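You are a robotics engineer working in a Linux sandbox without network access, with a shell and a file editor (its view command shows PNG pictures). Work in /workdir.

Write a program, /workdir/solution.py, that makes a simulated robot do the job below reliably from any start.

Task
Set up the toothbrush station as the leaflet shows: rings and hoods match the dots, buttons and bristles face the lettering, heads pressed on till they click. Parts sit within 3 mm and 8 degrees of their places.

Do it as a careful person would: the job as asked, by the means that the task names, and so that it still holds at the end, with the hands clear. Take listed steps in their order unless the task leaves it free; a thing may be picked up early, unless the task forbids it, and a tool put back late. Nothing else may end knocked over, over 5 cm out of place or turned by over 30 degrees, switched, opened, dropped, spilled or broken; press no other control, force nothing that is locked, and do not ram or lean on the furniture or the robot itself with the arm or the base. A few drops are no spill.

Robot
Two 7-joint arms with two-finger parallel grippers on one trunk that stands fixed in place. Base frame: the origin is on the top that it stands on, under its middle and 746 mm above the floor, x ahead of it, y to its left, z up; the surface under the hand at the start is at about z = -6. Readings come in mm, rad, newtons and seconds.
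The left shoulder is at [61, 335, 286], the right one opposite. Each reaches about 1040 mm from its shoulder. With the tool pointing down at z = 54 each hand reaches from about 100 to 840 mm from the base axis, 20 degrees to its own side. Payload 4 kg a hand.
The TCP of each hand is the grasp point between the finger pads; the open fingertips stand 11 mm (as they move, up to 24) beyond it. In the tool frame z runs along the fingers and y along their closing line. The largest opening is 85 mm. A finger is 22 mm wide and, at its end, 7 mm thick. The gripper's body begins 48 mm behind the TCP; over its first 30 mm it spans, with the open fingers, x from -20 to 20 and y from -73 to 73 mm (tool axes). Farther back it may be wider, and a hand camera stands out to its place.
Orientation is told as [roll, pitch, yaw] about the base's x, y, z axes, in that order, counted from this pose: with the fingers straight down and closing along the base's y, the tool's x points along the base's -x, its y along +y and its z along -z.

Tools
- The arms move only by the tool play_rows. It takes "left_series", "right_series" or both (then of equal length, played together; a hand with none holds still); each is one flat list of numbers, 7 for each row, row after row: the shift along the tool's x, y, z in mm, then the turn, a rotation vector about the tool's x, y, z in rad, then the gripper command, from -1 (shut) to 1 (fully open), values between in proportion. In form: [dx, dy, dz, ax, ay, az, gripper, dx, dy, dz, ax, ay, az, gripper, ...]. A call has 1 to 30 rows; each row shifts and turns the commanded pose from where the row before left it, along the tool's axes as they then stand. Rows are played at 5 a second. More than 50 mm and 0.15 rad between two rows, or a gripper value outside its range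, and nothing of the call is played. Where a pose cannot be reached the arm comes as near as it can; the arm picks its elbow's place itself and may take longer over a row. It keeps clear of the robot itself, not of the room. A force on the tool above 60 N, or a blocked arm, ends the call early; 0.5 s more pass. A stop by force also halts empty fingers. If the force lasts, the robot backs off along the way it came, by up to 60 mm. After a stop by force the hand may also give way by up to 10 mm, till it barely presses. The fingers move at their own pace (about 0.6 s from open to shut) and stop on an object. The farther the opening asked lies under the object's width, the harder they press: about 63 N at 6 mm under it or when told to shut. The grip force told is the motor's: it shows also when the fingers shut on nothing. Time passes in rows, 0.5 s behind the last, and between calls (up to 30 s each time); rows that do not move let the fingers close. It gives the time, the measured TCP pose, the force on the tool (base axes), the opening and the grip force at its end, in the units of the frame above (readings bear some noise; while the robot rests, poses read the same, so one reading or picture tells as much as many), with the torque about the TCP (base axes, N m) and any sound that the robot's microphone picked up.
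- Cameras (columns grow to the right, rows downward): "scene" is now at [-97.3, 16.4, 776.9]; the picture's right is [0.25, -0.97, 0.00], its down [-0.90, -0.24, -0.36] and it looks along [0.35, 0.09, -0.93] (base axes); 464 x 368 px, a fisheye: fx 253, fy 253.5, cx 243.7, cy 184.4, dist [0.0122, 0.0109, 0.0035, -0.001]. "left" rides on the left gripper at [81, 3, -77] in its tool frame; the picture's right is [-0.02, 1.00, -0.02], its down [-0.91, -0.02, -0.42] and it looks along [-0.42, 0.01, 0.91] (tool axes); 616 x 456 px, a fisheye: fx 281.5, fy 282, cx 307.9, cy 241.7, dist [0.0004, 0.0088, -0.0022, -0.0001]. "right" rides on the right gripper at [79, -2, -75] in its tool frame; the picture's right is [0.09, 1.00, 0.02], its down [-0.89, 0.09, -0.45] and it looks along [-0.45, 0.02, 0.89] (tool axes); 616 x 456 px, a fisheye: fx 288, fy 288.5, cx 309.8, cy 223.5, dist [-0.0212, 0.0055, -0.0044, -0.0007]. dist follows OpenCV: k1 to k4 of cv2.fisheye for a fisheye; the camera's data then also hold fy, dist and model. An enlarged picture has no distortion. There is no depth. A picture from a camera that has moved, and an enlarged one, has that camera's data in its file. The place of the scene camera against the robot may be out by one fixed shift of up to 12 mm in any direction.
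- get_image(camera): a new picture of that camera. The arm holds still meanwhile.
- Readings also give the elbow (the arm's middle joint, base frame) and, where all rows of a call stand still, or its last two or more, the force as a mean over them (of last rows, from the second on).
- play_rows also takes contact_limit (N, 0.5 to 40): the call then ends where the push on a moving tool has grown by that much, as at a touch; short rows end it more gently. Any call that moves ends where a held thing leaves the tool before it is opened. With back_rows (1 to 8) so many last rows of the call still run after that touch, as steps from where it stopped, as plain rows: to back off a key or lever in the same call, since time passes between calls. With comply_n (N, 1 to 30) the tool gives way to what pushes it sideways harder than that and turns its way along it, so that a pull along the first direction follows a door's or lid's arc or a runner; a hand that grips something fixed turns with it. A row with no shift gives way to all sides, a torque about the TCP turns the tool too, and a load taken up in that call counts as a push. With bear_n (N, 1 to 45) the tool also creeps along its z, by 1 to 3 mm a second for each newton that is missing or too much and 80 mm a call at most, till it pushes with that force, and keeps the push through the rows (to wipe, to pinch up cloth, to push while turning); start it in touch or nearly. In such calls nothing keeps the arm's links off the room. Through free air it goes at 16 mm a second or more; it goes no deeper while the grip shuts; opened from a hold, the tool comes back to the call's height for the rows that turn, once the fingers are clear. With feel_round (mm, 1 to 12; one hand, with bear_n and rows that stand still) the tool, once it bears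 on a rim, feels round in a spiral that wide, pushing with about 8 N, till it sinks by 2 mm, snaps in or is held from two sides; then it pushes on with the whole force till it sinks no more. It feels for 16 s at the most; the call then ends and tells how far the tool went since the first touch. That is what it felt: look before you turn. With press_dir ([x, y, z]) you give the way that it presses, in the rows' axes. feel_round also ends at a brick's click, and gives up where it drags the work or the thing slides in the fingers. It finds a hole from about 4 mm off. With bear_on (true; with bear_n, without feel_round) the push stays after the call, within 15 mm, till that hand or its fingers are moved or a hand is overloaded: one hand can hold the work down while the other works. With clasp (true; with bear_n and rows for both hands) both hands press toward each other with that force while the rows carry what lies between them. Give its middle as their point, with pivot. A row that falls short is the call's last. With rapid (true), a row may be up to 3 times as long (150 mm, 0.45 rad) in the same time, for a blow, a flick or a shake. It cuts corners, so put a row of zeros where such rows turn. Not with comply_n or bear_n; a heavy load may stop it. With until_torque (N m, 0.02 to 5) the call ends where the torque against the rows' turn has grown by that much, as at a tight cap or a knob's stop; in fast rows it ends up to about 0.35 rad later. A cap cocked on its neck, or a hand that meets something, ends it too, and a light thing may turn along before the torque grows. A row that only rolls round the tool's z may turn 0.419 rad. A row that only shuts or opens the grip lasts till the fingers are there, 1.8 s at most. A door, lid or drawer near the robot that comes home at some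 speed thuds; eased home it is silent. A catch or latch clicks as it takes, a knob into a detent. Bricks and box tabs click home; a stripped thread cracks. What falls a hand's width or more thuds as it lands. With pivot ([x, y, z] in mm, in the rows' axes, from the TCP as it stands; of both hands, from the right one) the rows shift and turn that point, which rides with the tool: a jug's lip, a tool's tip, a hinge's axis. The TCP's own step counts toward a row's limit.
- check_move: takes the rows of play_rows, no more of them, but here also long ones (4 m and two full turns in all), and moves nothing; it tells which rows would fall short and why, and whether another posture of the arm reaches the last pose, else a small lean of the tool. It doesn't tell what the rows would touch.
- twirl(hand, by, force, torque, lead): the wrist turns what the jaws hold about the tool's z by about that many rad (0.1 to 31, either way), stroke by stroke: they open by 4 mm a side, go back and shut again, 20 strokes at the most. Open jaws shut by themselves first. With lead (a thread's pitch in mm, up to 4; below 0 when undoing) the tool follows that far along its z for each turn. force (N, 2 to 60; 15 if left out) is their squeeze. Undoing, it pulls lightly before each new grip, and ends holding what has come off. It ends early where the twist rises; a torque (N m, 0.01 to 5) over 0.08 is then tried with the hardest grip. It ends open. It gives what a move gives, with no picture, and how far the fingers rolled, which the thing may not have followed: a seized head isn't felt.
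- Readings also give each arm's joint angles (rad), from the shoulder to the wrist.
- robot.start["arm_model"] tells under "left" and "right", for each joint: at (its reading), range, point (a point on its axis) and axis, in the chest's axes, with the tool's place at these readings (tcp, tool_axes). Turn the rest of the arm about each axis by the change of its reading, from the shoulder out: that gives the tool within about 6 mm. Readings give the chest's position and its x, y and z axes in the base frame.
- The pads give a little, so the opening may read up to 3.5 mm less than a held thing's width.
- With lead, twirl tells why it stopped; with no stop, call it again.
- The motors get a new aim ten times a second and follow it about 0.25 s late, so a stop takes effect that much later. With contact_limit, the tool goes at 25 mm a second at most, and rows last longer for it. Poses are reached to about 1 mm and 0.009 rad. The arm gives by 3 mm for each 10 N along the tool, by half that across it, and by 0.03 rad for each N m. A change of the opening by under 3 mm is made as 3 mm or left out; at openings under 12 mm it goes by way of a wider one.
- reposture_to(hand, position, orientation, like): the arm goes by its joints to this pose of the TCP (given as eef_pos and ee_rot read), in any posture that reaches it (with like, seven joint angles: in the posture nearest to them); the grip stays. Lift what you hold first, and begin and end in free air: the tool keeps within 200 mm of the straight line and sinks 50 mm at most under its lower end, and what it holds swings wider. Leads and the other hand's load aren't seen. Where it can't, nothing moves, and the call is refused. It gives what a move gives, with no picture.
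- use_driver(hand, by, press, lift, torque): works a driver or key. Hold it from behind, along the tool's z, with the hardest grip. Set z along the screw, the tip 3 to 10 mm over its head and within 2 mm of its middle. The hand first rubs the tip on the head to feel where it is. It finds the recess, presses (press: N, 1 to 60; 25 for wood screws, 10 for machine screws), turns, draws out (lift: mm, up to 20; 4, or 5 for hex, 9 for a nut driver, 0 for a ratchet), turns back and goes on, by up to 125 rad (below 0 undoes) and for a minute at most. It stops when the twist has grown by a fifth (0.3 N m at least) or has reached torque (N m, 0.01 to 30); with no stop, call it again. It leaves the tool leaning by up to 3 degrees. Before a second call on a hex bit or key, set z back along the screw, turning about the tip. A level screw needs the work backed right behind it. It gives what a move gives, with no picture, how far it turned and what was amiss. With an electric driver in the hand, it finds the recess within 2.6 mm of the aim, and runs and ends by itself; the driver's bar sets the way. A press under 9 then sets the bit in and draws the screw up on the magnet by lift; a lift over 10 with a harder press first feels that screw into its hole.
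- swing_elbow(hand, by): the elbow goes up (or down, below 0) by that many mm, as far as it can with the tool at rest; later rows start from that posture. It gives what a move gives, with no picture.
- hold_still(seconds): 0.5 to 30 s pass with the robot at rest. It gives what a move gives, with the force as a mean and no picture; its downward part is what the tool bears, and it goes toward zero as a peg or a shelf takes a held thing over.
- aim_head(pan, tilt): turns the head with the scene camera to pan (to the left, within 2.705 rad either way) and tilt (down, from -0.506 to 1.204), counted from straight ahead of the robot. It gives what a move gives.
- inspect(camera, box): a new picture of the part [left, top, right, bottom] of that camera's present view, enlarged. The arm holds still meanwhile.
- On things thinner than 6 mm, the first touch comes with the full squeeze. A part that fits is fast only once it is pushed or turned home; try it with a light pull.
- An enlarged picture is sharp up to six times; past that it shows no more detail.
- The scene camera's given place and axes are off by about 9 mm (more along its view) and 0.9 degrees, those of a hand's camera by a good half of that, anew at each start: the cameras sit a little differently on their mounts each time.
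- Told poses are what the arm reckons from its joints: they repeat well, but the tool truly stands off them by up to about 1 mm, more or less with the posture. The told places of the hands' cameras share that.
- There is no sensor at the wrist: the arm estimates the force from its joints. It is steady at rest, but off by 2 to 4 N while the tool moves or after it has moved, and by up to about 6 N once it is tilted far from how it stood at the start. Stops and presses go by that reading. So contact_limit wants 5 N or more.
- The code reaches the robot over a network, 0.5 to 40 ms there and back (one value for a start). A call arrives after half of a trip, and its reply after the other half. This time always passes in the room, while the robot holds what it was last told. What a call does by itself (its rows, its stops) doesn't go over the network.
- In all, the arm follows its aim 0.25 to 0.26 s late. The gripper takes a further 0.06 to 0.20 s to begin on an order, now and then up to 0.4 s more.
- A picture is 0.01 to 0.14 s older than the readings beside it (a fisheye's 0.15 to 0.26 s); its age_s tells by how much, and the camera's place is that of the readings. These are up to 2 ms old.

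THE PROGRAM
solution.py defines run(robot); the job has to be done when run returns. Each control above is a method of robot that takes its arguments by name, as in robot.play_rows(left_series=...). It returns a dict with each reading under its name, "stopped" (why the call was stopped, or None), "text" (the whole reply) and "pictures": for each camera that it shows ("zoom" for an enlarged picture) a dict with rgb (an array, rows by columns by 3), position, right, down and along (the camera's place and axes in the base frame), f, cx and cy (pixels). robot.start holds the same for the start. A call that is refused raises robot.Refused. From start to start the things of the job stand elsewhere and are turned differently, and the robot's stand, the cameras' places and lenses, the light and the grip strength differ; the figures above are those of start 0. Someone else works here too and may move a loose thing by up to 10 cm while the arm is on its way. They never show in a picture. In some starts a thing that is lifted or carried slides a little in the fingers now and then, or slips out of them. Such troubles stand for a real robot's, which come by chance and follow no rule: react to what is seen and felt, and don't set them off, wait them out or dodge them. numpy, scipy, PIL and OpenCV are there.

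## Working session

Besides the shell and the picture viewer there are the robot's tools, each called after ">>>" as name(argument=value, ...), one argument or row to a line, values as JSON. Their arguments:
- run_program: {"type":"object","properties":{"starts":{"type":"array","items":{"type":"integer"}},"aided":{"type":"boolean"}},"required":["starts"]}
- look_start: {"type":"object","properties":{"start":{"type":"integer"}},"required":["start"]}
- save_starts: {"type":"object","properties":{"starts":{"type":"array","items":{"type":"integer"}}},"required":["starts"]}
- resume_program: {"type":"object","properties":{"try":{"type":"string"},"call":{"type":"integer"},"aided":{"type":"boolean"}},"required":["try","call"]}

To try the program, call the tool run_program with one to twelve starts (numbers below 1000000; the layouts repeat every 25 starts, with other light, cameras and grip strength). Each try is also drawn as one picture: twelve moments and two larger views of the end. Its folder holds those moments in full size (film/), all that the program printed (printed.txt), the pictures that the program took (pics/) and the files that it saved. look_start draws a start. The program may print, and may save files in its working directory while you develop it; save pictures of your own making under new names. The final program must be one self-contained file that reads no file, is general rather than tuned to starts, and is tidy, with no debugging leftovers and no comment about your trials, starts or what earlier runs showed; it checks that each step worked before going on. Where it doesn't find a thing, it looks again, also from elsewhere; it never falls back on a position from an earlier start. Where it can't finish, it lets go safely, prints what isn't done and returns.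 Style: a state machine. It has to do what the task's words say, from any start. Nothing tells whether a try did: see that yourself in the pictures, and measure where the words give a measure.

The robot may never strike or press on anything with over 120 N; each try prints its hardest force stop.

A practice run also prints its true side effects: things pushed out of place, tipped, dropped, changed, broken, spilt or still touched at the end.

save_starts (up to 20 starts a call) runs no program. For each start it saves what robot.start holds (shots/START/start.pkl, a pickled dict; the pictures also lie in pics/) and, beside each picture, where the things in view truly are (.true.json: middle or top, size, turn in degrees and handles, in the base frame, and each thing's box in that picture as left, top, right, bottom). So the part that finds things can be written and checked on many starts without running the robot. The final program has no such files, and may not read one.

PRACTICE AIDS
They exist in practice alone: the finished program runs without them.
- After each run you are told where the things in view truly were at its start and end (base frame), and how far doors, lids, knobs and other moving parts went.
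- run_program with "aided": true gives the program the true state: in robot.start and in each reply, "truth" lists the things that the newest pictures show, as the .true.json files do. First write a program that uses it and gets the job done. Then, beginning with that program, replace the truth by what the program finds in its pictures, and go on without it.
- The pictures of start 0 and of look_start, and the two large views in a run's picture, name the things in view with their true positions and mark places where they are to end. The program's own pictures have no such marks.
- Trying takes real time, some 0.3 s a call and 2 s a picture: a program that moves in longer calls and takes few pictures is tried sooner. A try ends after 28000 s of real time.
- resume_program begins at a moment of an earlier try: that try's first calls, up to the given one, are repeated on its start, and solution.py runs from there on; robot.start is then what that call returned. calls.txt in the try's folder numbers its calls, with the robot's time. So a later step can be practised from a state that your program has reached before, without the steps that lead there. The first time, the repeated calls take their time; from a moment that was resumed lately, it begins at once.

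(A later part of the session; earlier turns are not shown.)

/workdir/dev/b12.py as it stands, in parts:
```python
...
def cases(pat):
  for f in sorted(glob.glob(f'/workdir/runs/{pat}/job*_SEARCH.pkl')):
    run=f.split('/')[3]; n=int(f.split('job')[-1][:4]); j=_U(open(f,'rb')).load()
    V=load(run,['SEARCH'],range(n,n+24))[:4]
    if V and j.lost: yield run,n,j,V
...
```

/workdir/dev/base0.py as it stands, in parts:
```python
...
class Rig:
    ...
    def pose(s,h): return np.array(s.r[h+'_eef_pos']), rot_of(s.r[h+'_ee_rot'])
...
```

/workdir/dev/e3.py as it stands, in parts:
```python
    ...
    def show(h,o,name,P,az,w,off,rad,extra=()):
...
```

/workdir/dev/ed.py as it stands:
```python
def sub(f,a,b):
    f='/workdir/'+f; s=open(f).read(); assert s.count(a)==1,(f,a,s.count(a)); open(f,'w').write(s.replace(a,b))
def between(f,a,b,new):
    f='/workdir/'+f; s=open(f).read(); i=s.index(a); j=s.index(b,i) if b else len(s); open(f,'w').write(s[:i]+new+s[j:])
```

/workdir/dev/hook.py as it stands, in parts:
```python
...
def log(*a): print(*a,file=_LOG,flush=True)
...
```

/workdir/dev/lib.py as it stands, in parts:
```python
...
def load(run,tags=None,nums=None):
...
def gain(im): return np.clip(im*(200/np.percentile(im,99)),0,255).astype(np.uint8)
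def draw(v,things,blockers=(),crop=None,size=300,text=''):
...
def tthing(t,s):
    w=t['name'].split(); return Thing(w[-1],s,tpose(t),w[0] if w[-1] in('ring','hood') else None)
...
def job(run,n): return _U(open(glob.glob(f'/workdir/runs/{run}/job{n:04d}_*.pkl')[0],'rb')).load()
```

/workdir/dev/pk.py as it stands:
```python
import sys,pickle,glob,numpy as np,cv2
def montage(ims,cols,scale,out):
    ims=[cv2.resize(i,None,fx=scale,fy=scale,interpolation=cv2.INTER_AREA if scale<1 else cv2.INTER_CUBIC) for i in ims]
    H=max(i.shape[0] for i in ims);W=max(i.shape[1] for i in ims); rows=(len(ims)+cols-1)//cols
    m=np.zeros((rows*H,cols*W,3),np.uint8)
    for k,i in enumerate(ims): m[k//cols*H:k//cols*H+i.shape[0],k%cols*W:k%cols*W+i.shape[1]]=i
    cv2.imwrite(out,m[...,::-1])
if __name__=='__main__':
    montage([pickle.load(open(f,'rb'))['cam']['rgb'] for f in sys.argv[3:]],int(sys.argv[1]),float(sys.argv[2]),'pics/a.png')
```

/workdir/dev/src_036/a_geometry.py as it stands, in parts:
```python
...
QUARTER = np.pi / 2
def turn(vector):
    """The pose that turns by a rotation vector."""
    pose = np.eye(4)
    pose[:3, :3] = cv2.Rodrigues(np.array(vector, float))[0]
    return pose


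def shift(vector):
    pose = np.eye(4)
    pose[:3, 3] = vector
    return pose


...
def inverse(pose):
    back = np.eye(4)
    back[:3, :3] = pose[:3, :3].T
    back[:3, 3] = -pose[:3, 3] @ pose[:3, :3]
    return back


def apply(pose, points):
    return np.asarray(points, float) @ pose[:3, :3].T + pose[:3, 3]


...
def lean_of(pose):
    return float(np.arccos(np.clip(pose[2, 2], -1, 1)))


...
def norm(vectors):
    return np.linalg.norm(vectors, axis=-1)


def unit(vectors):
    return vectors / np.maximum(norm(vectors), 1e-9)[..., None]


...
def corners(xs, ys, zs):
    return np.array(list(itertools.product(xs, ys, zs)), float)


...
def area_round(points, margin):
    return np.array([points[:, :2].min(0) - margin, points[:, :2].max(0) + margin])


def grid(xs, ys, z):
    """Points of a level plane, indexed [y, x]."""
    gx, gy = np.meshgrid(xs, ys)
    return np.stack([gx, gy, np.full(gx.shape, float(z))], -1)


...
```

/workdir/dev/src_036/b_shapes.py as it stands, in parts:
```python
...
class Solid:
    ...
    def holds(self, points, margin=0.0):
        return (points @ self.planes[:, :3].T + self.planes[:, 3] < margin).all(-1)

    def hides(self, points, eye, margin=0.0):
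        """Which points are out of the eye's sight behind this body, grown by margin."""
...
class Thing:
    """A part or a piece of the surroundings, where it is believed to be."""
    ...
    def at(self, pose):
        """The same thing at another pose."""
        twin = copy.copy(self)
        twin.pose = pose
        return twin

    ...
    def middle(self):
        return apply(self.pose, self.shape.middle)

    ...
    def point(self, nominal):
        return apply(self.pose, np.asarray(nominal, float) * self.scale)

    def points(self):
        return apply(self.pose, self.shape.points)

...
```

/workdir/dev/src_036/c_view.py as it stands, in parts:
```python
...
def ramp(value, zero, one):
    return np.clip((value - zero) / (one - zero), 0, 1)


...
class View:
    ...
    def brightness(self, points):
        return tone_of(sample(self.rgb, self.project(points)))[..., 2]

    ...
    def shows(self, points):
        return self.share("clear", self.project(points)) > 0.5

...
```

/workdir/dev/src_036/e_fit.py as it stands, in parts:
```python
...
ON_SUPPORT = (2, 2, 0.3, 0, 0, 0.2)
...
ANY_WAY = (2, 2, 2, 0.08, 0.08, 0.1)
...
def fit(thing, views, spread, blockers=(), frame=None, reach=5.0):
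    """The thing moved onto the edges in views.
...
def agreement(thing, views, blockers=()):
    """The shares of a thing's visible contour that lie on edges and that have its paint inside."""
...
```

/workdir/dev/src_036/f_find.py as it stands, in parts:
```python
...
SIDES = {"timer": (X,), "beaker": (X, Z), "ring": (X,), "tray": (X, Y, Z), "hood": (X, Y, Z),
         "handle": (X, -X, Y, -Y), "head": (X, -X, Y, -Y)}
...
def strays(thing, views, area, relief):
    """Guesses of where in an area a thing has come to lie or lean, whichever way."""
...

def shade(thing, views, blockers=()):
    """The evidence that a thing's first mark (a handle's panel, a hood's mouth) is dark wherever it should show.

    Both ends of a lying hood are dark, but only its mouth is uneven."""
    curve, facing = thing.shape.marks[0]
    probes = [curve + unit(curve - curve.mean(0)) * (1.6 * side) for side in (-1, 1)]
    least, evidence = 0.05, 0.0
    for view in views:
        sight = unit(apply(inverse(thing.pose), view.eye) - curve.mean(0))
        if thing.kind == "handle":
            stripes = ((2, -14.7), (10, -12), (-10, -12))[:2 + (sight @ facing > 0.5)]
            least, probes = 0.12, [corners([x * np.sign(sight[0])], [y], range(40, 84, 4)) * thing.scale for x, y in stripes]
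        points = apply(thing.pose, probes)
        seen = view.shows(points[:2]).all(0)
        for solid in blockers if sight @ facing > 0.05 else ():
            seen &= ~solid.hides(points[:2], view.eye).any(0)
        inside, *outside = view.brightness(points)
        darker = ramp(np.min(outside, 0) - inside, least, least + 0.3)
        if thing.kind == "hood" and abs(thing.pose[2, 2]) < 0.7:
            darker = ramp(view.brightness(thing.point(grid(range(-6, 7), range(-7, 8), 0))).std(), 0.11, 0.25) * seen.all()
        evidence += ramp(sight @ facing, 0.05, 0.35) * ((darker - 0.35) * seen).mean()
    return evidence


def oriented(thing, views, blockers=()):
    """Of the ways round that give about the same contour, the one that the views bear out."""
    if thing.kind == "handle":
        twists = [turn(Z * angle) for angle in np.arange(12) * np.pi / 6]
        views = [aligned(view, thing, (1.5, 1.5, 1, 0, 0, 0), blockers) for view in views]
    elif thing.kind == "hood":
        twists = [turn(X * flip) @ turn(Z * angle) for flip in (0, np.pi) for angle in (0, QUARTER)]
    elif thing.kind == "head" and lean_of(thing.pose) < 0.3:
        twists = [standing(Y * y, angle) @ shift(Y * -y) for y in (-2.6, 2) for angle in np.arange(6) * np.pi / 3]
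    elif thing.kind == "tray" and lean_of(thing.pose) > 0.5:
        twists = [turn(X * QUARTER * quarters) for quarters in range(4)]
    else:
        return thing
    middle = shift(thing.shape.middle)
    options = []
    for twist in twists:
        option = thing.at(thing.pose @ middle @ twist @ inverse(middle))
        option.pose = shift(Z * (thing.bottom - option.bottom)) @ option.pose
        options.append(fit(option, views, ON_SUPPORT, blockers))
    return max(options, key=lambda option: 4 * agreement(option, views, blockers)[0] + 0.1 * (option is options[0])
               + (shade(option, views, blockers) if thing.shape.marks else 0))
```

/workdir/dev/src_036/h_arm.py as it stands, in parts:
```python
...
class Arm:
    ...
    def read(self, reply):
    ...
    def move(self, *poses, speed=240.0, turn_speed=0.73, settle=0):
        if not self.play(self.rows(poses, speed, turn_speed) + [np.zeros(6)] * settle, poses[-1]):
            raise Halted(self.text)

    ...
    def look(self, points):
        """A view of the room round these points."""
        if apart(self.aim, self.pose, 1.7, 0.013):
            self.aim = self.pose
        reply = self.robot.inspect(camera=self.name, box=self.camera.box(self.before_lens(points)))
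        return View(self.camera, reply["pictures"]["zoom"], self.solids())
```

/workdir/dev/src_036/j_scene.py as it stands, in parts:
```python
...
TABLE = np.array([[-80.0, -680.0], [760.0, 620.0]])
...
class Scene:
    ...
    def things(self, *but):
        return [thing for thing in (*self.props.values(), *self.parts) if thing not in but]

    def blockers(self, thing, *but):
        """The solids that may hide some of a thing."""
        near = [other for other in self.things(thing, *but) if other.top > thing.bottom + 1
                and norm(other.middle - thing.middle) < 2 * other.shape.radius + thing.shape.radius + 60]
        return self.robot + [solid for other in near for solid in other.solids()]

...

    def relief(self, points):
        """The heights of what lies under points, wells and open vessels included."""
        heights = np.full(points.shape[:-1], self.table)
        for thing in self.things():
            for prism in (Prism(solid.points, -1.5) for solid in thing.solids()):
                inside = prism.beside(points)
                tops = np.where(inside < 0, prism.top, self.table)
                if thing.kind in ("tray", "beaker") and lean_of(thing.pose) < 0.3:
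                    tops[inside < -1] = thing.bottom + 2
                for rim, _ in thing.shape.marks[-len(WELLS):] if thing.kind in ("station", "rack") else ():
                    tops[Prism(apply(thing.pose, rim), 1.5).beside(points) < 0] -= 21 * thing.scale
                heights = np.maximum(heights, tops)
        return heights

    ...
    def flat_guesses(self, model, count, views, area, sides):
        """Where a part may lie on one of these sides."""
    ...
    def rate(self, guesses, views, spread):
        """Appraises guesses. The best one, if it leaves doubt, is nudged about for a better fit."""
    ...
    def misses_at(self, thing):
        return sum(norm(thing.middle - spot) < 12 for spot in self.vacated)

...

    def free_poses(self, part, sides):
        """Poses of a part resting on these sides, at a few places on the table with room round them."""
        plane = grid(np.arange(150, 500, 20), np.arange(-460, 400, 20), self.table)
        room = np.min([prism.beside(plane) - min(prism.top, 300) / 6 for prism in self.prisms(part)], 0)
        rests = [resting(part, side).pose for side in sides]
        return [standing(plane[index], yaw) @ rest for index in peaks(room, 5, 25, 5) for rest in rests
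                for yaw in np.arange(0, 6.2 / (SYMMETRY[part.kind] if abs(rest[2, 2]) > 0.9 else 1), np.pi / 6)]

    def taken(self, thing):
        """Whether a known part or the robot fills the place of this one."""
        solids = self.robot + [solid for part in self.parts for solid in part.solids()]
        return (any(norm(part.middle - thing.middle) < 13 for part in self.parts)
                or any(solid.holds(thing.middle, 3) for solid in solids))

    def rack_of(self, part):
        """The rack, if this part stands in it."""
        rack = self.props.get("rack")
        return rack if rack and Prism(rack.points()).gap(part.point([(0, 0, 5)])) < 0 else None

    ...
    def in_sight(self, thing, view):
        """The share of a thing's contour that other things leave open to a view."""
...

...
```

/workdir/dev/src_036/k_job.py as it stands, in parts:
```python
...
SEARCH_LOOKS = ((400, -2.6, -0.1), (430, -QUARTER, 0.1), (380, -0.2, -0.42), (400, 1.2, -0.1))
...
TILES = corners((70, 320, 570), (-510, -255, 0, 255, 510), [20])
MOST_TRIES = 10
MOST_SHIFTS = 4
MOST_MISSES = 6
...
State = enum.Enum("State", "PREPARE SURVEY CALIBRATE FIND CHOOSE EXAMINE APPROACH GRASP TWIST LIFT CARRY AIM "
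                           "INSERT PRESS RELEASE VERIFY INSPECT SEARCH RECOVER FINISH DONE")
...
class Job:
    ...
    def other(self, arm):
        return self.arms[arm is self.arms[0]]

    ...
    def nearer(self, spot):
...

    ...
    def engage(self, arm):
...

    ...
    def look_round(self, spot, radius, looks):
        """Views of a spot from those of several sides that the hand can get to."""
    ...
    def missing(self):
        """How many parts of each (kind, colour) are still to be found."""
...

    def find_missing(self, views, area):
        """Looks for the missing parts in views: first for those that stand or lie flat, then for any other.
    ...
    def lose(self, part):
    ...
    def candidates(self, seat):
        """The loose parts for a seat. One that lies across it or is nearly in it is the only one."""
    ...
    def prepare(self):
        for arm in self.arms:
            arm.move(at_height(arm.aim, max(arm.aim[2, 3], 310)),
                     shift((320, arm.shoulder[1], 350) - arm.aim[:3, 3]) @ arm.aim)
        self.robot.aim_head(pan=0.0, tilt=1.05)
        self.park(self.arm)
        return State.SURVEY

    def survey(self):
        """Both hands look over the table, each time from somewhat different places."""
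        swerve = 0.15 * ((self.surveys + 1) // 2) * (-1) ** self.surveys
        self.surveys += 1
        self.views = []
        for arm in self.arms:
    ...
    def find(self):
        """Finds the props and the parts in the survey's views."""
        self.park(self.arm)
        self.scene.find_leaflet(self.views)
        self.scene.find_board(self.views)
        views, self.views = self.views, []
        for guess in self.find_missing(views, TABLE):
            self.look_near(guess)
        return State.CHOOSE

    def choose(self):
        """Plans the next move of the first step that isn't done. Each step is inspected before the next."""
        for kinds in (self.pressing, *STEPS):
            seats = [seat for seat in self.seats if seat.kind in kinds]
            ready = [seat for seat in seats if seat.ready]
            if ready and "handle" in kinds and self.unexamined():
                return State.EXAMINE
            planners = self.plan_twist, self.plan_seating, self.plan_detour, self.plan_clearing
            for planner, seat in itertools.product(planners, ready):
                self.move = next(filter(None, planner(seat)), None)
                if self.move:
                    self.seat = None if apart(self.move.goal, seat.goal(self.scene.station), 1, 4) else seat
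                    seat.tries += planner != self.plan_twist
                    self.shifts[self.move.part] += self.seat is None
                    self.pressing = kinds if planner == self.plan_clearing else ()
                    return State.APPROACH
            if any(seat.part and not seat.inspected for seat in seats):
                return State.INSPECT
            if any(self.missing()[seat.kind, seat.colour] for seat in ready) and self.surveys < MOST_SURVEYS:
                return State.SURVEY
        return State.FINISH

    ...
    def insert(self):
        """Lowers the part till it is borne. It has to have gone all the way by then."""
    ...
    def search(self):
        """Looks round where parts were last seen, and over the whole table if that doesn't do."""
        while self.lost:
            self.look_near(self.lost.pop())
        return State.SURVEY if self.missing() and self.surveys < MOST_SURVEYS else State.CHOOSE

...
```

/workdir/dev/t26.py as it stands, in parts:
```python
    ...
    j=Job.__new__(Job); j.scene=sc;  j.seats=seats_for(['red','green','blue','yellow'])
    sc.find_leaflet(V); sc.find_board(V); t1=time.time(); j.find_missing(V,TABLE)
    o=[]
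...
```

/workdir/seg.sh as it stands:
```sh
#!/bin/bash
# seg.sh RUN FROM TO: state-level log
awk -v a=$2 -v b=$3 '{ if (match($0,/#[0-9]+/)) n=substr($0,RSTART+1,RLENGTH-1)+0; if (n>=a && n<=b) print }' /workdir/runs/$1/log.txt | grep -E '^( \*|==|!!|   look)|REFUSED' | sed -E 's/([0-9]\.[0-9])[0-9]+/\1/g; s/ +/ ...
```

```bash
cd /workdir && ./seg.sh 036_start54 774 850 170 | grep -v insert; cd dev; python - <<'E'
from b12 import *
for run,n,j,V in cases('036_start59'):
    if n>130: continue
    p=j.lost[-1]; S=j.scene; print(p.middle); area=area_round(p.middle[None]*(1,1,0),170); m=Thing(p.kind,p.scale,np.eye(4),p.colour)
    A=sorted(S.rate(S.flat_guesses(m,1,V,area,(-Z,*SIDES[p.kind])),V,ON_SUPPORT),key=lambda e:-e[0])
    B=sorted(S.rate(strays(m,V,area,S.relief),V,ANY_WAY),key=lambda e:-e[0])
    for R in A,B: print([('%.2f'%r,t.middle.round().tolist(),round(np.degrees(lean_of(t.pose)))) for r,t in R[:3]])
    t=max(A+B,key=lambda e:e[0])[1]; print(agreement(t,V,S.blockers(t)),[S.in_sight(t,v) for v in V])
    cv2.imwrite('/tmp/m.png',np.vstack([np.hstack([draw(v,[t],S.blockers(t),t.points(),290) for v in V]),np.hstack([cv2.resize(gain(v.raw),(290,290)) for v in V]),np.hstack([cv2.resize(gain(v.raw),(290,290)) for v in load('036_start54',None,[776,778,803,805,809,813])[:4]])])[...,::-1])
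E
```

```text
#776  * track yellow hood True [ 1.0 0.5 -0.0] -1.4° [0.6 0.6] TRUTH-err [ 1.5 -0.9 -1.2] 0.6° tilt 0
#778  * track yellow hood True [-0.0 0.0 -0.1] -0.0° [0.8 0.7] TRUTH-err [ 1. -0.7 -1.4] 0.3° tilt 0
!! approach -> CHOOSE #778 yellow hood []
== #778 red hood left cost 9.1 tilt 0.0 0.0 w 18.4 32 grasp [-0. 0. 29.4] (237.9 -189.9 -5.5 | 84.0° lean 0.0°) cpu 0.1
#783  * track red hood True [ 0.1 0.7 -0. ] 1.2° [0.9 0.7] TRUTH-err [-0. -0.2 -0.7] 1.2° tilt 0
#785  * track red hood True [-0.0 0.0 0.0] -0.0° [0.9 0.8] TRUTH-err [-0.3 0. -0.6] -0.2° tilt 0
#793 #794  * aim red hood foot [ 0.1 -0.1 -0.1] rot [-0.0 0.8 -0.0] [0.8 0.3] TRUTH-err [0. 0.2 0.2] -0.2° tilt 0 goal [0.7 0.4 0.0]
#799  * track red hood True [-0.0 -0.5 -0.0] -0.2° [0.9 0.8] TRUTH-err [0.5 0.8 0.8] -0.5° tilt 0
== #799 yellow hood DETOUR !! right cost 35.2 tilt 0.7 0.7 w 21.5 35 grasp [-15.6 0. 3.3] (292.0 -500.7 21.4 | 144.3° lean 180.0°) cpu 4.2
#803  * track yellow hood True [-0.2 0.7 -0.0] -0.9° [0.6 0.8] TRUTH-err [ 0.7 0.1 -1.4] -0.6° tilt 0
#805  * track yellow hood True [ 0.0 -0.0 0.1] 0.3° [0.7 0.9] TRUTH-err [-0.1 0.4 -1. ] -1.5° tilt 0
!! approach -> CHOOSE #805 yellow hood []
== #805 yellow hood right cost 9.8 tilt 0.0 0.0 w 21.5 36 grasp [ 0. 0. 29.3] (290.9 -499.5 -5.9 | 142.5° lean 0.1°) cpu 0.1
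#807  * track yellow hood True [ 1.3 -1.1 -0.0] 3.5° [0.7 0.6] TRUTH-err [ 1.3 -0.7 -1. ] 2.0° tilt 0
#809  * track yellow hood True [ 0.0 0. -0.1] -0.2° [0.9 0.7] TRUTH-err [ 1. -0.5 -1.3] 0.4° tilt 0
!! approach -> CHOOSE #809 yellow hood []
== #809 yellow hood DETOUR !! right cost 35.2 tilt 0.7 0.7 w 21.5 36 grasp [-15.6 0. 3.3] (292.0 -500.5 21.5 | 144.4° lean 179.9°) cpu 4.3
#811  * track yellow hood True [-0.3 0.4 -0.0] -1.1° [0.6 0.8] TRUTH-err [ 0.6 -0.1 -1.4] -0.7° tilt 0
#813  * track yellow hood True [0.0 0.0 0.1] -0.1° [0.7 0.8] TRUTH-err [-0.1 0.6 -1. ] -2.1° tilt 0
!! approach -> CHOOSE #813 yellow hood []
== #813 yellow hood right cost 9.8 tilt 0.0 0.0 w 21.5 36 grasp [ 0. 0. 29.3] (290.9 -499.4 -5.8 | 141.9° lean 0.1°) cpu 0.1
#815  * track yellow hood True [ 1.2 -1. -0.0] 2.4° [0.6 0.6] TRUTH-err [ 1.1 -0.4 -1. ] 0.3° tilt 0
#817  * track yellow hood True [-0.0 0.0 -0.1] -0.0° [0.8 0.7] TRUTH-err [ 1. -0.4 -1.4] 0.5° tilt 0
!! approach -> CHOOSE #817 yellow hood []
== #817 yellow hood DETOUR !! right cost 35.2 tilt 0.7 0.7 w 21.5 36 grasp [-15.6 0.0 3.3] (292.0 -500.5 21.5 | 144.5° lean 179.8°) cpu 4.4
#819  * track yellow hood True [-0.6 0.4 -0.0] 0.0° [0.6 0.8] TRUTH-err [ 0.4 0. -1.4] 0.5° tilt 0
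#821  * track yellow hood True [ 0.1 -0.0 0.1] -0.3° [0.8 0.8] TRUTH-err [ 0.7 -0.2 -1. ] -0.9° tilt 0
#829 #830  * aim yellow hood foot [-1. 0.1 0.0] rot [-0.0 0.1 0.0] [0.8 0.4] TRUTH-err [-0.1 -0.4 -1. ] 62.5° tilt 91 goal [0. 0. 0.]
#835  * track yellow hood True [ 0.4 -0.0 -0.0] -0.2° [0.9 0.7] TRUTH-err [ 0.5 -0. -0.8] -0.2° tilt 90
== #835 yellow hood DETOUR !! right cost 21.4 tilt 0.0 0.0 w 21.5 35 grasp [17.3 -0. 16.2] (490.5 -253.9 3.2 | -90.2° lean 90.2°) cpu 4.3
#839  * track yellow hood True [-0.1 0.6 -0.0] -0.8° [0.7 0.8] TRUTH-err [ 0.6 0.6 -0.9] -1.0° tilt 90
#841  * track yellow hood True [ 0. 0.0 -0.1] -0.1° [0.9 0.9] TRUTH-err [ 0.5 0.2 -1. ] -0.7° tilt 90
!! approach -> CHOOSE #841 yellow hood []
== #841 yellow hood right cost 14.0 tilt 0.7 0.8 w 21.5 35 grasp [-15.5 -0. 25.3] (490.6 -225.9 3.0 | -90.7° lean 89.8°) cpu 0.0
#843  * track yellow hood True [-0.1 -0.3 -0.1] 0.3° [0.7 0.9] TRUTH-err [ 0.4 -0.2 -1.1] -0.4° tilt 90
#845  * track yellow hood True [-0. -0.1 0.1] -0.5° [0.7 0.8] TRUTH-err [ 0.5 -0. -0.6] -1.0° tilt 90
[ 446.14 -258.16  117.78]
[('0.84', [362.0, -69.0, 3.0], 88), ('0.80', [362.0, -67.0, 4.0], 88), ('0.78', [361.0, -57.0, 3.0], 88)]
[('0.79', [602.0, -240.0, 10.0], 178), ('0.78', [602.0, -240.0, 10.0], 178), ('0.77', [602.0, -240.0, 9.0], 177)]
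(np.float64(0.7091880119884402), np.float32(0.40224683)) [0.723404255319149, 0.66, 0.6666666666666666, 0.7205882352941176]
```

View /tmp/m.png

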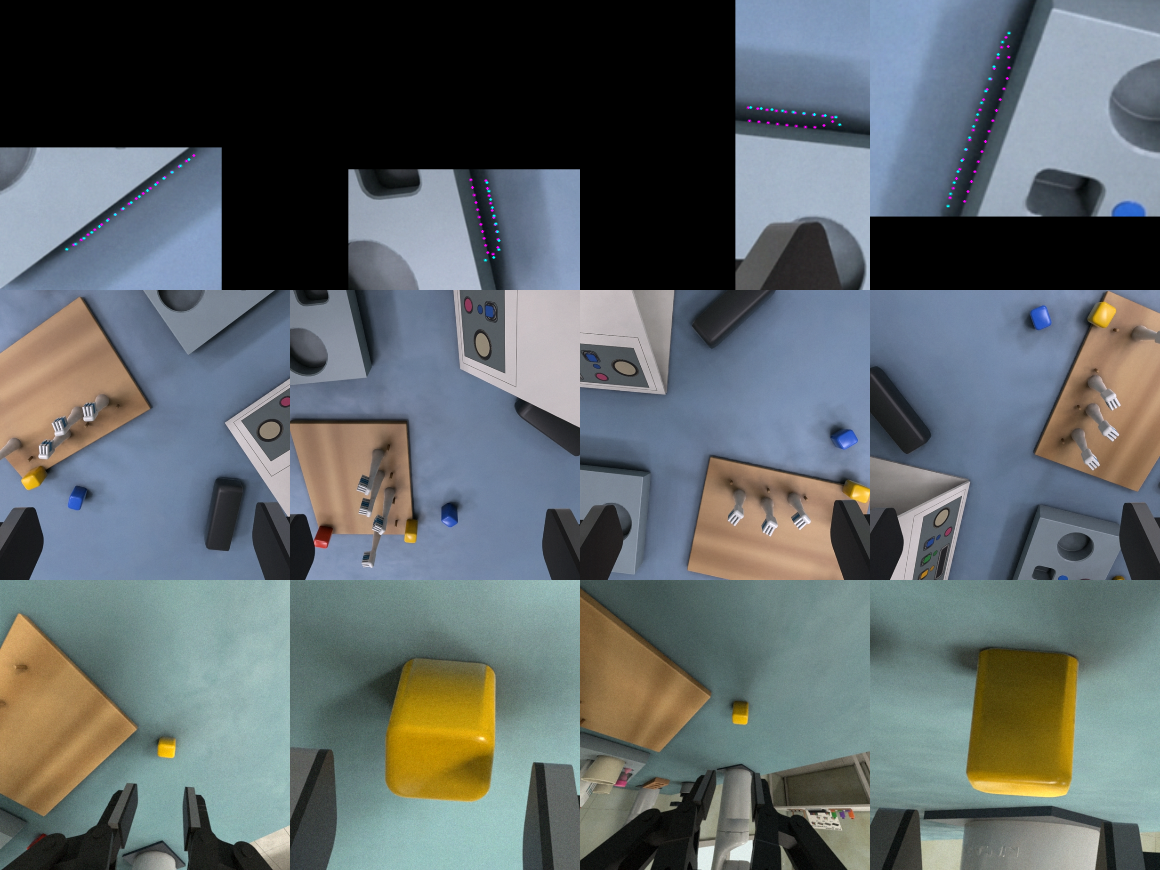

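```bash
cd /workdir/dev; cat > t30.py <<'E'
from lib import *
def opts(thing,views,blockers):
    middle=shift(thing.shape.middle); O=[]
    for twist in [turn(X * flip) @ turn(Z * angle) for flip in (0, np.pi) for angle in (0, QUARTER)]:
        o=thing.at(thing.pose@middle@twist@inverse(middle)); o.pose=shift(Z*(thing.bottom-o.bottom))@o.pose; O.append(fit(o,views,ON_SUPPORT,blockers))
    return O
if __name__=='__main__':
  ims=[]
  for n,ns in((805,(807,809)),(809,(811,813))):
    j=job('036_start54',n); p=j.move.part; V=load('036_start54',None,ns); B=j.scene.blockers(p); O=opts(p,V,B)
    print([('L%.0f'%np.degrees(lean_of(o.pose)),'%.2f %.2f'%(agreement(o,V,B)[0],shade(o,V,B))) for o in O],p.scale,[t for t in V[1].truth if 'yellow hood' in t['name']])
    ims+=[draw(V[1],[o],B,p.points(),290) for o in O[::2]]
  cv2.imwrite('/tmp/m.png',np.hstack(ims)[...,::-1])
E
python t30.py
```

```text
[('L0', '0.82 0.00'), ('L0', '0.64 0.00'), ('L180', '0.79 0.37'), ('L180', '0.71 -0.19')] 0.9553424868068666 [{'name': 'yellow hood', 'centre': [291.0, -500.0, 9.0], 'size': [18.0, 21.0, 28.0], 'yaw': 144.0, 'tilt': 0, 'foot_top_z': [-5.0, 22.0]}]
[('L180', '0.74 -0.14'), ('L180', '0.61 -0.38'), ('L0', '0.74 0.00'), ('L0', '0.64 0.00')] 0.9553424868068666 [{'name': 'yellow hood', 'centre': [291.0, -500.0, 9.0], 'size': [18.0, 21.0, 28.0], 'yaw': 144.0, 'tilt': 0, 'foot_top_z': [-5.0, 22.0]}]
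```

View /tmp/m.png

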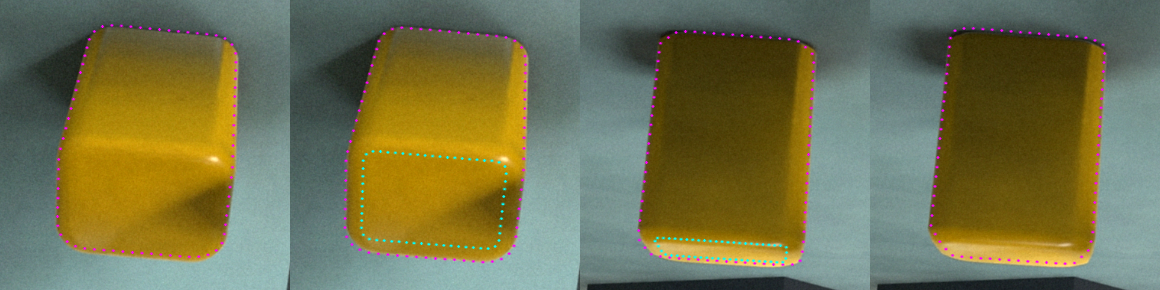

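```bash
cd /workdir; grep -lE "hood.*tilt 1[67][0-9]|hood.*tilt 180|hood.*, 180\)" runs/*/log.txt; grep -hE "hood.*tilt 1[67][0-9]|hood.*tilt 180|hood.*, 180\)" runs/*/log.txt | head -5 | cut -c1-160; python - <<'E'
import json,glob
for f in glob.glob('/workdir/shots/*/pics/*scene*.true.json')+glob.glob('/workdir/shots/*/*scene*.true.json'):
    d=json.load(open(f)); d=d if isinstance(d,list) else d.get('things',d)
    for t in d:
        if t.get('tilt',0)>20: print(f.split('/')[3],t['name'],t['tilt'])
E
```

```text
runs/030_start30/log.txt
runs/034_start27/log.txt
 = green hood (299.5 -288.8 31.4 | 35.0° lean 180.0°) 0.947  TRUTH-err [ 0.5  0.2 -0.4] -0.0° tilt 180
 = green hood (299.5 -288.8 31.4 | 35.0° lean 180.0°) 0.947  TRUTH-err [ 0.5  0.2 -0.4] -0.0° tilt 180
 * track green hood True [-0.7  -0.49 -0.1 ] 1.1° [0.71 0.64]  TRUTH-err [-0.2 -0.3 -0.5] 1.1° tilt 180
 * track green hood True [-0.23 -0.11 -0.21] -0.5° [0.89 0.82]  TRUTH-err [-0.8 -0.6 -1. ] 0.1° tilt 180
 * track blue hood False [0. 0. 0.] 0.0° [0.37 0.18]  TRUTH-err [15.   2.  -5.1] -54.0° tilt 180
5 blue hood 90
80 blue hood 90
30 blue hood 90
55 blue hood 90
```

```bash
cd /workdir/dev; cat > t31.py <<'E'
from t30 import *
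import re
# collect approach/search views of upright or inverted hoods with truth
C=[]
for run in ['030_start30','034_start27']+[d.split('/')[-1] for d in sorted(glob.glob('/workdir/runs/03[56]_*'))]:
    V=load(run,['APPROACH hood','SEARCH hood']); s=float(re.search(r'= station .*\) (\S+)|= rack .*\) (\S+)',open(f'/workdir/runs/{run}/log.txt').read()).group(0).split()[-1])
    for v in V:
        for t in v.truth:
            if 'hood' in t['name'] and t['tilt'] in(0,180) and t['centre'][2]<60:
                g=tthing(t,s)
                if t['tilt']: m=shift(g.shape.middle); g.pose=g.pose@m@turn(X*np.pi)@inverse(m)
                if v.shows(g.points()).all(): C.append((run,v,g,t['tilt']))
pickle.dump([(r,v.number,g.pose,g.scale,g.colour,t) for r,v,g,t in C],open('hoods.pkl','wb'))
I=[draw(v,[],[],g.points(),145,'%s %d'%(r[-2:],v.number)) for r,v,g,t in C if t][:16]; print(len(C),len(I))
montage(I,8,1,'/tmp/m.png')
E
python t31.py
```

```text
180 14
```

View /tmp/m.png

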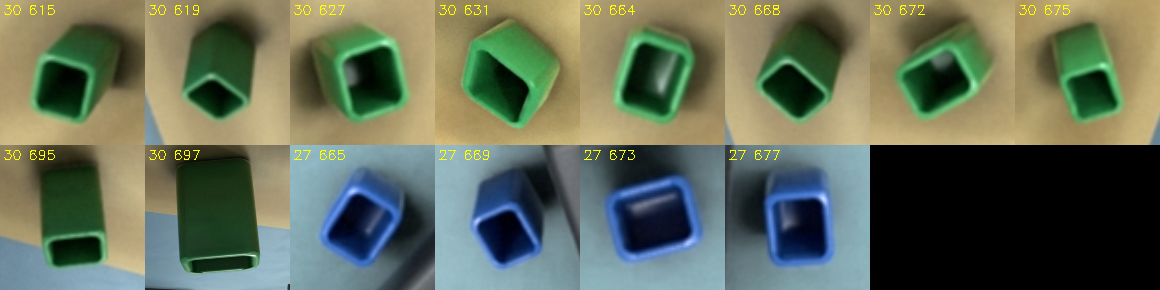

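```bash
cd /workdir/dev; cat > t32.py <<'E'
from t30 import *
R={0:[],180:[]}
for r,n,P,s,c,t in pickle.load(open('hoods.pkl','rb')):
    v=load(r,None,[n])[0]; g=Thing('hood',s,P,c); m=shift(g.shape.middle)
    if not t: g.pose=g.pose@m@turn(X*np.pi)@inverse(m)
    g=fit(g,[v],ON_SUPPORT); e,p=agreement(g,[v])
    sight=unit(v.eye-g.pose[:3,3])[2]
    if p<0.3 or sight<0.35: continue
    curve=g.shape.marks[0][0]; b=[v.brightness(apply(g.pose,curve+unit(curve-curve.mean(0))*k)) for k in(-3.5,1.0)]
    R[t].append((np.median(b[1]-b[0]),np.percentile(b[1]-b[0],30),shade(g,[v])))
for t in R: print(t,len(R[t]),np.percentile(R[t],[0,5,50,95,99,100],axis=0).T)
E
python t32.py
```

```text
0 159 [[-0.63 -0.28  0.01  0.26  0.39  0.4 ]
 [-0.81 -0.49 -0.1   0.16  0.32  0.34]
 [-0.35 -0.35 -0.19  0.27  0.35  0.39]]
180 13 [[1.11 1.2  1.5  1.95 1.95 1.95]
 [0.41 0.75 1.17 1.82 1.86 1.87]
 [0.45 0.54 0.65 0.65 0.65 0.65]]
```

```bash
cd /workdir && python - <<'E'
import sys; sys.path.insert(0,'dev')
from ed import *
between('src/f_find.py','def shade(','def oriented','''def panel_darkness(handle, view, sight):
    """Points on a handle's panel and beside it, and how plainly the panel is the darker."""
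    stripes = ((2, -14.7), (10, -12), (-10, -12))[:2 + (sight[1] < -0.5)]
    points = handle.point([corners([x * np.sign(sight[0])], [y], range(40, 84, 4)) for x, y in stripes])
    panel, *beside = view.brightness(points)
    return points[:2], ramp(np.min(beside, 0) - panel, 0.12, 0.42)


def mouth_darkness(hood, view):
    """Points in a hood's mouth and on its rim, and how plainly it is open there.

    Both ends of a lying hood are dark, but only its mouth is uneven."""
    curve, _ = hood.shape.marks[0]
    points = apply(hood.pose, [curve + unit(curve) * offset for offset in (-3.5, 1)])
    if abs(hood.pose[2, 2]) < 0.7:
        return points, ramp(view.brightness(hood.point(grid(range(-6, 7), range(-7, 8), 0))).std(), 0.11, 0.25)
    mouth, rim = view.brightness(points)
    return points, ramp(np.median(rim - mouth), 0.45, 1)


def shade(thing, views, blockers=()):
    """The evidence that a handle's panel or a hood's mouth is dark wherever it should show."""
    curve, facing = thing.shape.marks[0]
    evidence = 0.0
    for view in views:
        sight = unit(apply(inverse(thing.pose), view.eye) - curve.mean(0))
        points, darkness = panel_darkness(thing, view, sight) if thing.kind == "handle" else mouth_darkness(thing, view)
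        seen = view.shows(points).all(0)
        for solid in blockers if sight @ facing > 0.05 else ():
            seen &= ~solid.hides(points, view.eye).any(0)
        if thing.kind == "handle" or seen.mean() > 0.9:
            evidence += ramp(sight @ facing, 0.05, 0.35) * ((darkness - 0.35) * seen).mean()
    return evidence


''')
sub('src/j_scene.py','''    def relief(self, points):
        """The heights of what lies under points, wells and open vessels included."""
        heights = np.full(points.shape[:-1], self.table)
        for thing in self.things():''','''    def relief(self, points, *but):
        """The heights of what lies under points, wells and open vessels included."""
        heights = np.full(points.shape[:-1], self.table)
        for thing in self.things(*but):''')
between('src/j_scene.py','    def taken','    def rack_of','''    def taken(self, thing):
        """Whether a known part, a prop or the robot fills the place of this one."""
        solids = self.robot + [solid for part in self.parts for solid in part.solids()]
        core = (thing.points() + thing.middle) / 2
        return (any(norm(part.middle - thing.middle) < 13 for part in self.parts)
                or (self.relief(core, self.props.get("leaflet"), *self.parts) > core[:, 2] + 4).any()
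                or any(solid.holds(thing.middle, 3) for solid in solids))

''')
E
grep -n "def holds" -A6 src/b_shapes.py; grep -n "def shows" -A3 src/c_view.py
```

```text
29:    def holds(self, points, margin=0.0):
30-        return (points @ self.planes[:, :3].T + self.planes[:, 3] < margin).all(-1)
31-
32-    def hides(self, points, eye, margin=0.0):
33-        """Which points are out of the eye's sight behind this body, grown by margin."""
34-        height = points @ self.planes[:, :3].T + self.planes[:, 3] - margin
35-        rise = (eye - points) @ self.planes[:, :3].T
134:    def shows(self, points):
135-        return self.share("clear", self.project(points)) > 0.5
136-
137-    def pixels_per_mm(self, points):
```

```bash
cd /workdir && grep -n "def mouth_darkness\|def panel_darkness" src/f_find.py; grep -n "def taken" -A8 src/j_scene.py; grep -n "def find_missing" -A34 src/k_job.py
```

```text
158:def panel_darkness(handle, view, sight):
166:def mouth_darkness(hood, view):
178:    def taken(self, thing):
179-        """Whether a known part, a prop or the robot fills the place of this one."""
180-        solids = self.robot + [solid for part in self.parts for solid in part.solids()]
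181-        core = (thing.points() + thing.middle) / 2
182-        return (any(norm(part.middle - thing.middle) < 13 for part in self.parts)
183-                or (self.relief(core, self.props.get("leaflet"), *self.parts) > core[:, 2] + 4).any()
184-                or any(solid.holds(thing.middle, 3) for solid in solids))
185-
186-    def rack_of(self, part):
184:    def find_missing(self, views, area):
185-        """Looks for the missing parts in views: first for those that stand or lie flat, then for any other.
186-
187-        Once a part has been lost and may lean anyhow, a flat guess has to be very good to end the search.
188-        Returns the best guess for each part that is still missing."""
189-        scene, rated = self.scene, collections.defaultdict(list)
190-        for stage, least in enumerate((0.95 if scene.vacated else 0.75, 0.95, 0.72)):
191-            for (kind, colour), count in sorted(self.missing().items(), key=lambda item: -SHAPES[item[0][0]].radius):
192-                model = Thing(kind, scene.station.scale, np.eye(4), colour)
193-                if stage < 2:
194-                    sides = SIDES[kind] if stage else (-Z, *SIDES[kind]) if kind == "hood" else (-Z,)
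195-                    guesses, spread = scene.flat_guesses(model, count, views, area, sides), ON_SUPPORT
196-                else:
197-                    guesses, spread = strays(model, views, area, scene.relief), ANY_WAY
198-                rated[kind, colour] += scene.rate(guesses, views, spread)
199-                for part in scene.adopt(rated[kind, colour], count, least, views):
200-                    if kind == "handle" and lean_of(part.pose) < 0.1 and not scene.rack_of(part):
201-                        scene.find_rack(part, views)
202-        doubtful = [[entry for entry in rated[key] if not scene.taken(entry.thing)] for key in self.missing()]
203-        return [max(entries, key=lambda entry: entry.rating).thing for entries in doubtful if entries]
204-
205-    def look_near(self, thing):
206-        """Looks for the missing parts from close by, round the place of a thing."""
207-        spot = thing.middle * (1, 1, 0)
208-        if self.missing():
209-            self.engage(self.nearer(spot))
210-            self.find_missing(self.look_round(spot, 170, SEARCH_LOOKS), area_round(spot[None], 170))
211-
212-    def lose(self, part):
213-        self.scene.parts.remove(part)
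214-        self.lost.append(part)
215-        self.scene.vacated.append(part.middle)
216-        return State.SEARCH
217-
218-    def holding(self):
```

```bash
cd /workdir && python - <<'E'
import sys; sys.path.insert(0,'dev')
from ed import *
sub('src/j_scene.py','''        core = (thing.points() + thing.middle) / 2
''','')
sub('src/j_scene.py','''(self.relief(core, self.props.get("leaflet"), *self.parts) > core[:, 2] + 4).any()''','''self.relief(thing.middle[None], self.props.get("leaflet"), *self.parts)[0] > thing.middle[2]''')
sub('src/j_scene.py','''    def free_poses''','''    def leads(self, rated):
        """The best of the rated things, at two places at most, that are worth a closer look."""
        things = []
        for rating, thing in sorted(rated, key=lambda entry: -entry.rating):
            if rating > 0.5 and all(norm(thing.middle - other.middle) > 80 for other in things) and not self.taken(thing):
                things.append(thing)
        return things[:2]

    def free_poses''')
f='src/k_job.py'
sub(f,'def find_missing(self, views, area):','def find_missing(self, views, area, enough=SURE):')
sub(f,'Returns the best guess for each part that is still missing.','Returns the leads to those that are still missing.')
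sub(f,'(0.95 if scene.vacated else 0.75, 0.95, 0.72)','(SURE if scene.vacated else LIKELY, SURE, enough)')
between(f,'        doubtful = [[','    def lose','''        return [lead for key in self.missing() for lead in scene.leads(rated[key])]

    def look_near(self, thing, enough):
        """If the like of a thing is missing, looks round its place from close by. Returns further leads."""
        if not self.missing()[thing.kind, thing.colour]:
            return []
        spot = thing.middle * (1, 1, 0)
        self.engage(self.nearer(spot))
        return self.find_missing(self.look_round(spot, 170, SEARCH_LOOKS), area_round(spot[None], 190), enough)

''')
sub(f,'''        for guess in self.find_missing(views, TABLE):
            self.look_near(guess)
''','''        for lead in self.find_missing(views, TABLE):
            self.look_near(lead, LIKELY)
''')
sub(f,'''            self.look_near(self.lost.pop())
''','''            for lead in self.look_near(self.lost.pop(), SURE):
                self.look_near(lead, LIKELY)
''')
sub(f,'MOST_TRIES = 10\n','SURE, LIKELY = 0.95, 0.75  # ratings of a find\nMOST_TRIES = 10\n')
sub(f,'''                return State.SURVEY
        return State.FINISH''','''                return State.SURVEY
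            for seat in ready:
                for part in self.candidates(seat):
                    if self.scene.misses_at(part) < 2:
                        seat.tries += 1
                        return self.lose(part)
        return State.FINISH''')
sub(f,'''Each step is inspected before the next."""''','''Each step is inspected before the next.

        A part for which there is no move is looked at anew."""''')
sub('dev/t26.py','j.find_missing(V,TABLE)','print(len(j.find_missing(V,TABLE)),end=" ")')
E
cat dev/t24.py | head -20; cd dev; python t24.py 2>&1 | tail -12 | cut -c1-200; python t30.py | cut -c1-120; python t26.py 036_start59 036_start53 | grep -v "^03" | sed -E 's/[0-9.]+\/-?[0-9]+°//g; s/(yellow|blue|green|red) //g; s/ [0-9]\.[0-9] / /g; s/\? //g; s/  +/ /g'
```

```text
from lib import *
import re,warnings; warnings.simplefilter('ignore')
I=[]
for f in sorted(glob.glob('/workdir/runs/03[0-4]*/job*CHOOSE.pkl')+glob.glob('/workdir/runs/03[0-4]*/job*SURVEY.pkl')):
    run=f.split('/')[3]; n=int(f.split('job')[-1][:4])
    V=load(run,['SEARCH'],range(n-16,n+1))
    if not V or V[-1].number!=n: continue
    j=job(run,n)
    if not j.scene: continue
    for p in j.scene.parts[-1:]:
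        if p.kind=='hood' and abs(p.pose[2,2])<0.5:
            for v in V:
                for z,face in ((0,-Z),(29,Z)):
                    c=p.point((0,0,z)); s=unit(v.eye-c)@p.pose[:3,:3]@face
                    if s>0.15 and v.shows(c):
                        g=tone_of(sample(v.rgb,v.project(p.point(grid(np.linspace(-6,6,9),np.linspace(-7.5,7.5,9),z)))))[...,2]
                        I.append(draw(v,[],(),p.points(),120,'%d %.2f %.2f'%(z,s,g.std())))
print(len(I)); montage(I[:30],10,1,'/workdir/pics/a.png')
17
[('L0', '0.82 0.00'), ('L0', '0.64 0.00'), ('L180', '0.79 -0.70'), ('L180', '0.71 -0.70')] 0.9553424868068666 [{'name': 
[('L180', '0.74 -0.48'), ('L180', '0.61 -0.48'), ('L0', '0.74 0.00'), ('L0', '0.64 0.00')] 0.9553424868068666 [{'name': 
0 handle 0.97>0.49 | tray 1.03>0.47 | beaker 0.8 1.13>0.00 | head 1.12>0.51 | timer 1.28>0.00 | hood 1.13>0.69 | hood 1.34>0.53 | hood 1.25>0.59 | hood 1.13>0.50 | ring 1.24>0.22 | ring 1.40>0.24 | ring 1.31>0.26 | ring 1.36>0.27 missing {} True 5s+34s
0 handle 0.93>0.59 | tray 0.87>0.58 | beaker 1.0 1.05>0.00 | head 1.23>0.69 | timer 1.26>0.00 | hood 1.10>0.55 | hood 1.14>0.58 | hood 1.31>0.66 | hood 1.15>0.57 | ring 1.04>0.28 | ring 1.15>0.37 | ring 1.28>0.27 | ring 1.24>0.39 missing {} True 5s+33s
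```

```bash
cd /workdir && ls && wc -l src/*.py && cat dev/dropcfg.py && cat build.py && ls runs 2>/dev/null | tail -5
```

```text
build.py
calls.sh
dev
lg.sh
mont.py
pics
rep.py
rep.sh
res.sh
runs
seg.sh
shots
solution.py
src
start0
   133 src/a_geometry.py
   165 src/b_shapes.py
   138 src/c_view.py
   113 src/d_station.py
   168 src/e_fit.py
   213 src/f_find.py
    56 src/g_hand.py
   210 src/h_arm.py
   246 src/i_plan.py
   232 src/j_scene.py
   619 src/k_job.py
  2293 total
SEED=1
DROP=dict(timer=0.4,tray=0.7,beaker=0.25,handle=0.15,ring=0.2,head=0.2,hood=0.25)
import glob,sys
parts=[open(f).read().rstrip('\n') for f in sorted(glob.glob('/workdir/src/*.py'))+sys.argv[1:]]
open('/workdir/solution.py','w').write('\n\n\n'.join(parts)+'\n')
import runpy
assert callable(runpy.run_path('/workdir/solution.py')['run'])
036_start54
036_start56
036_start57
036_start58
036_start59
```

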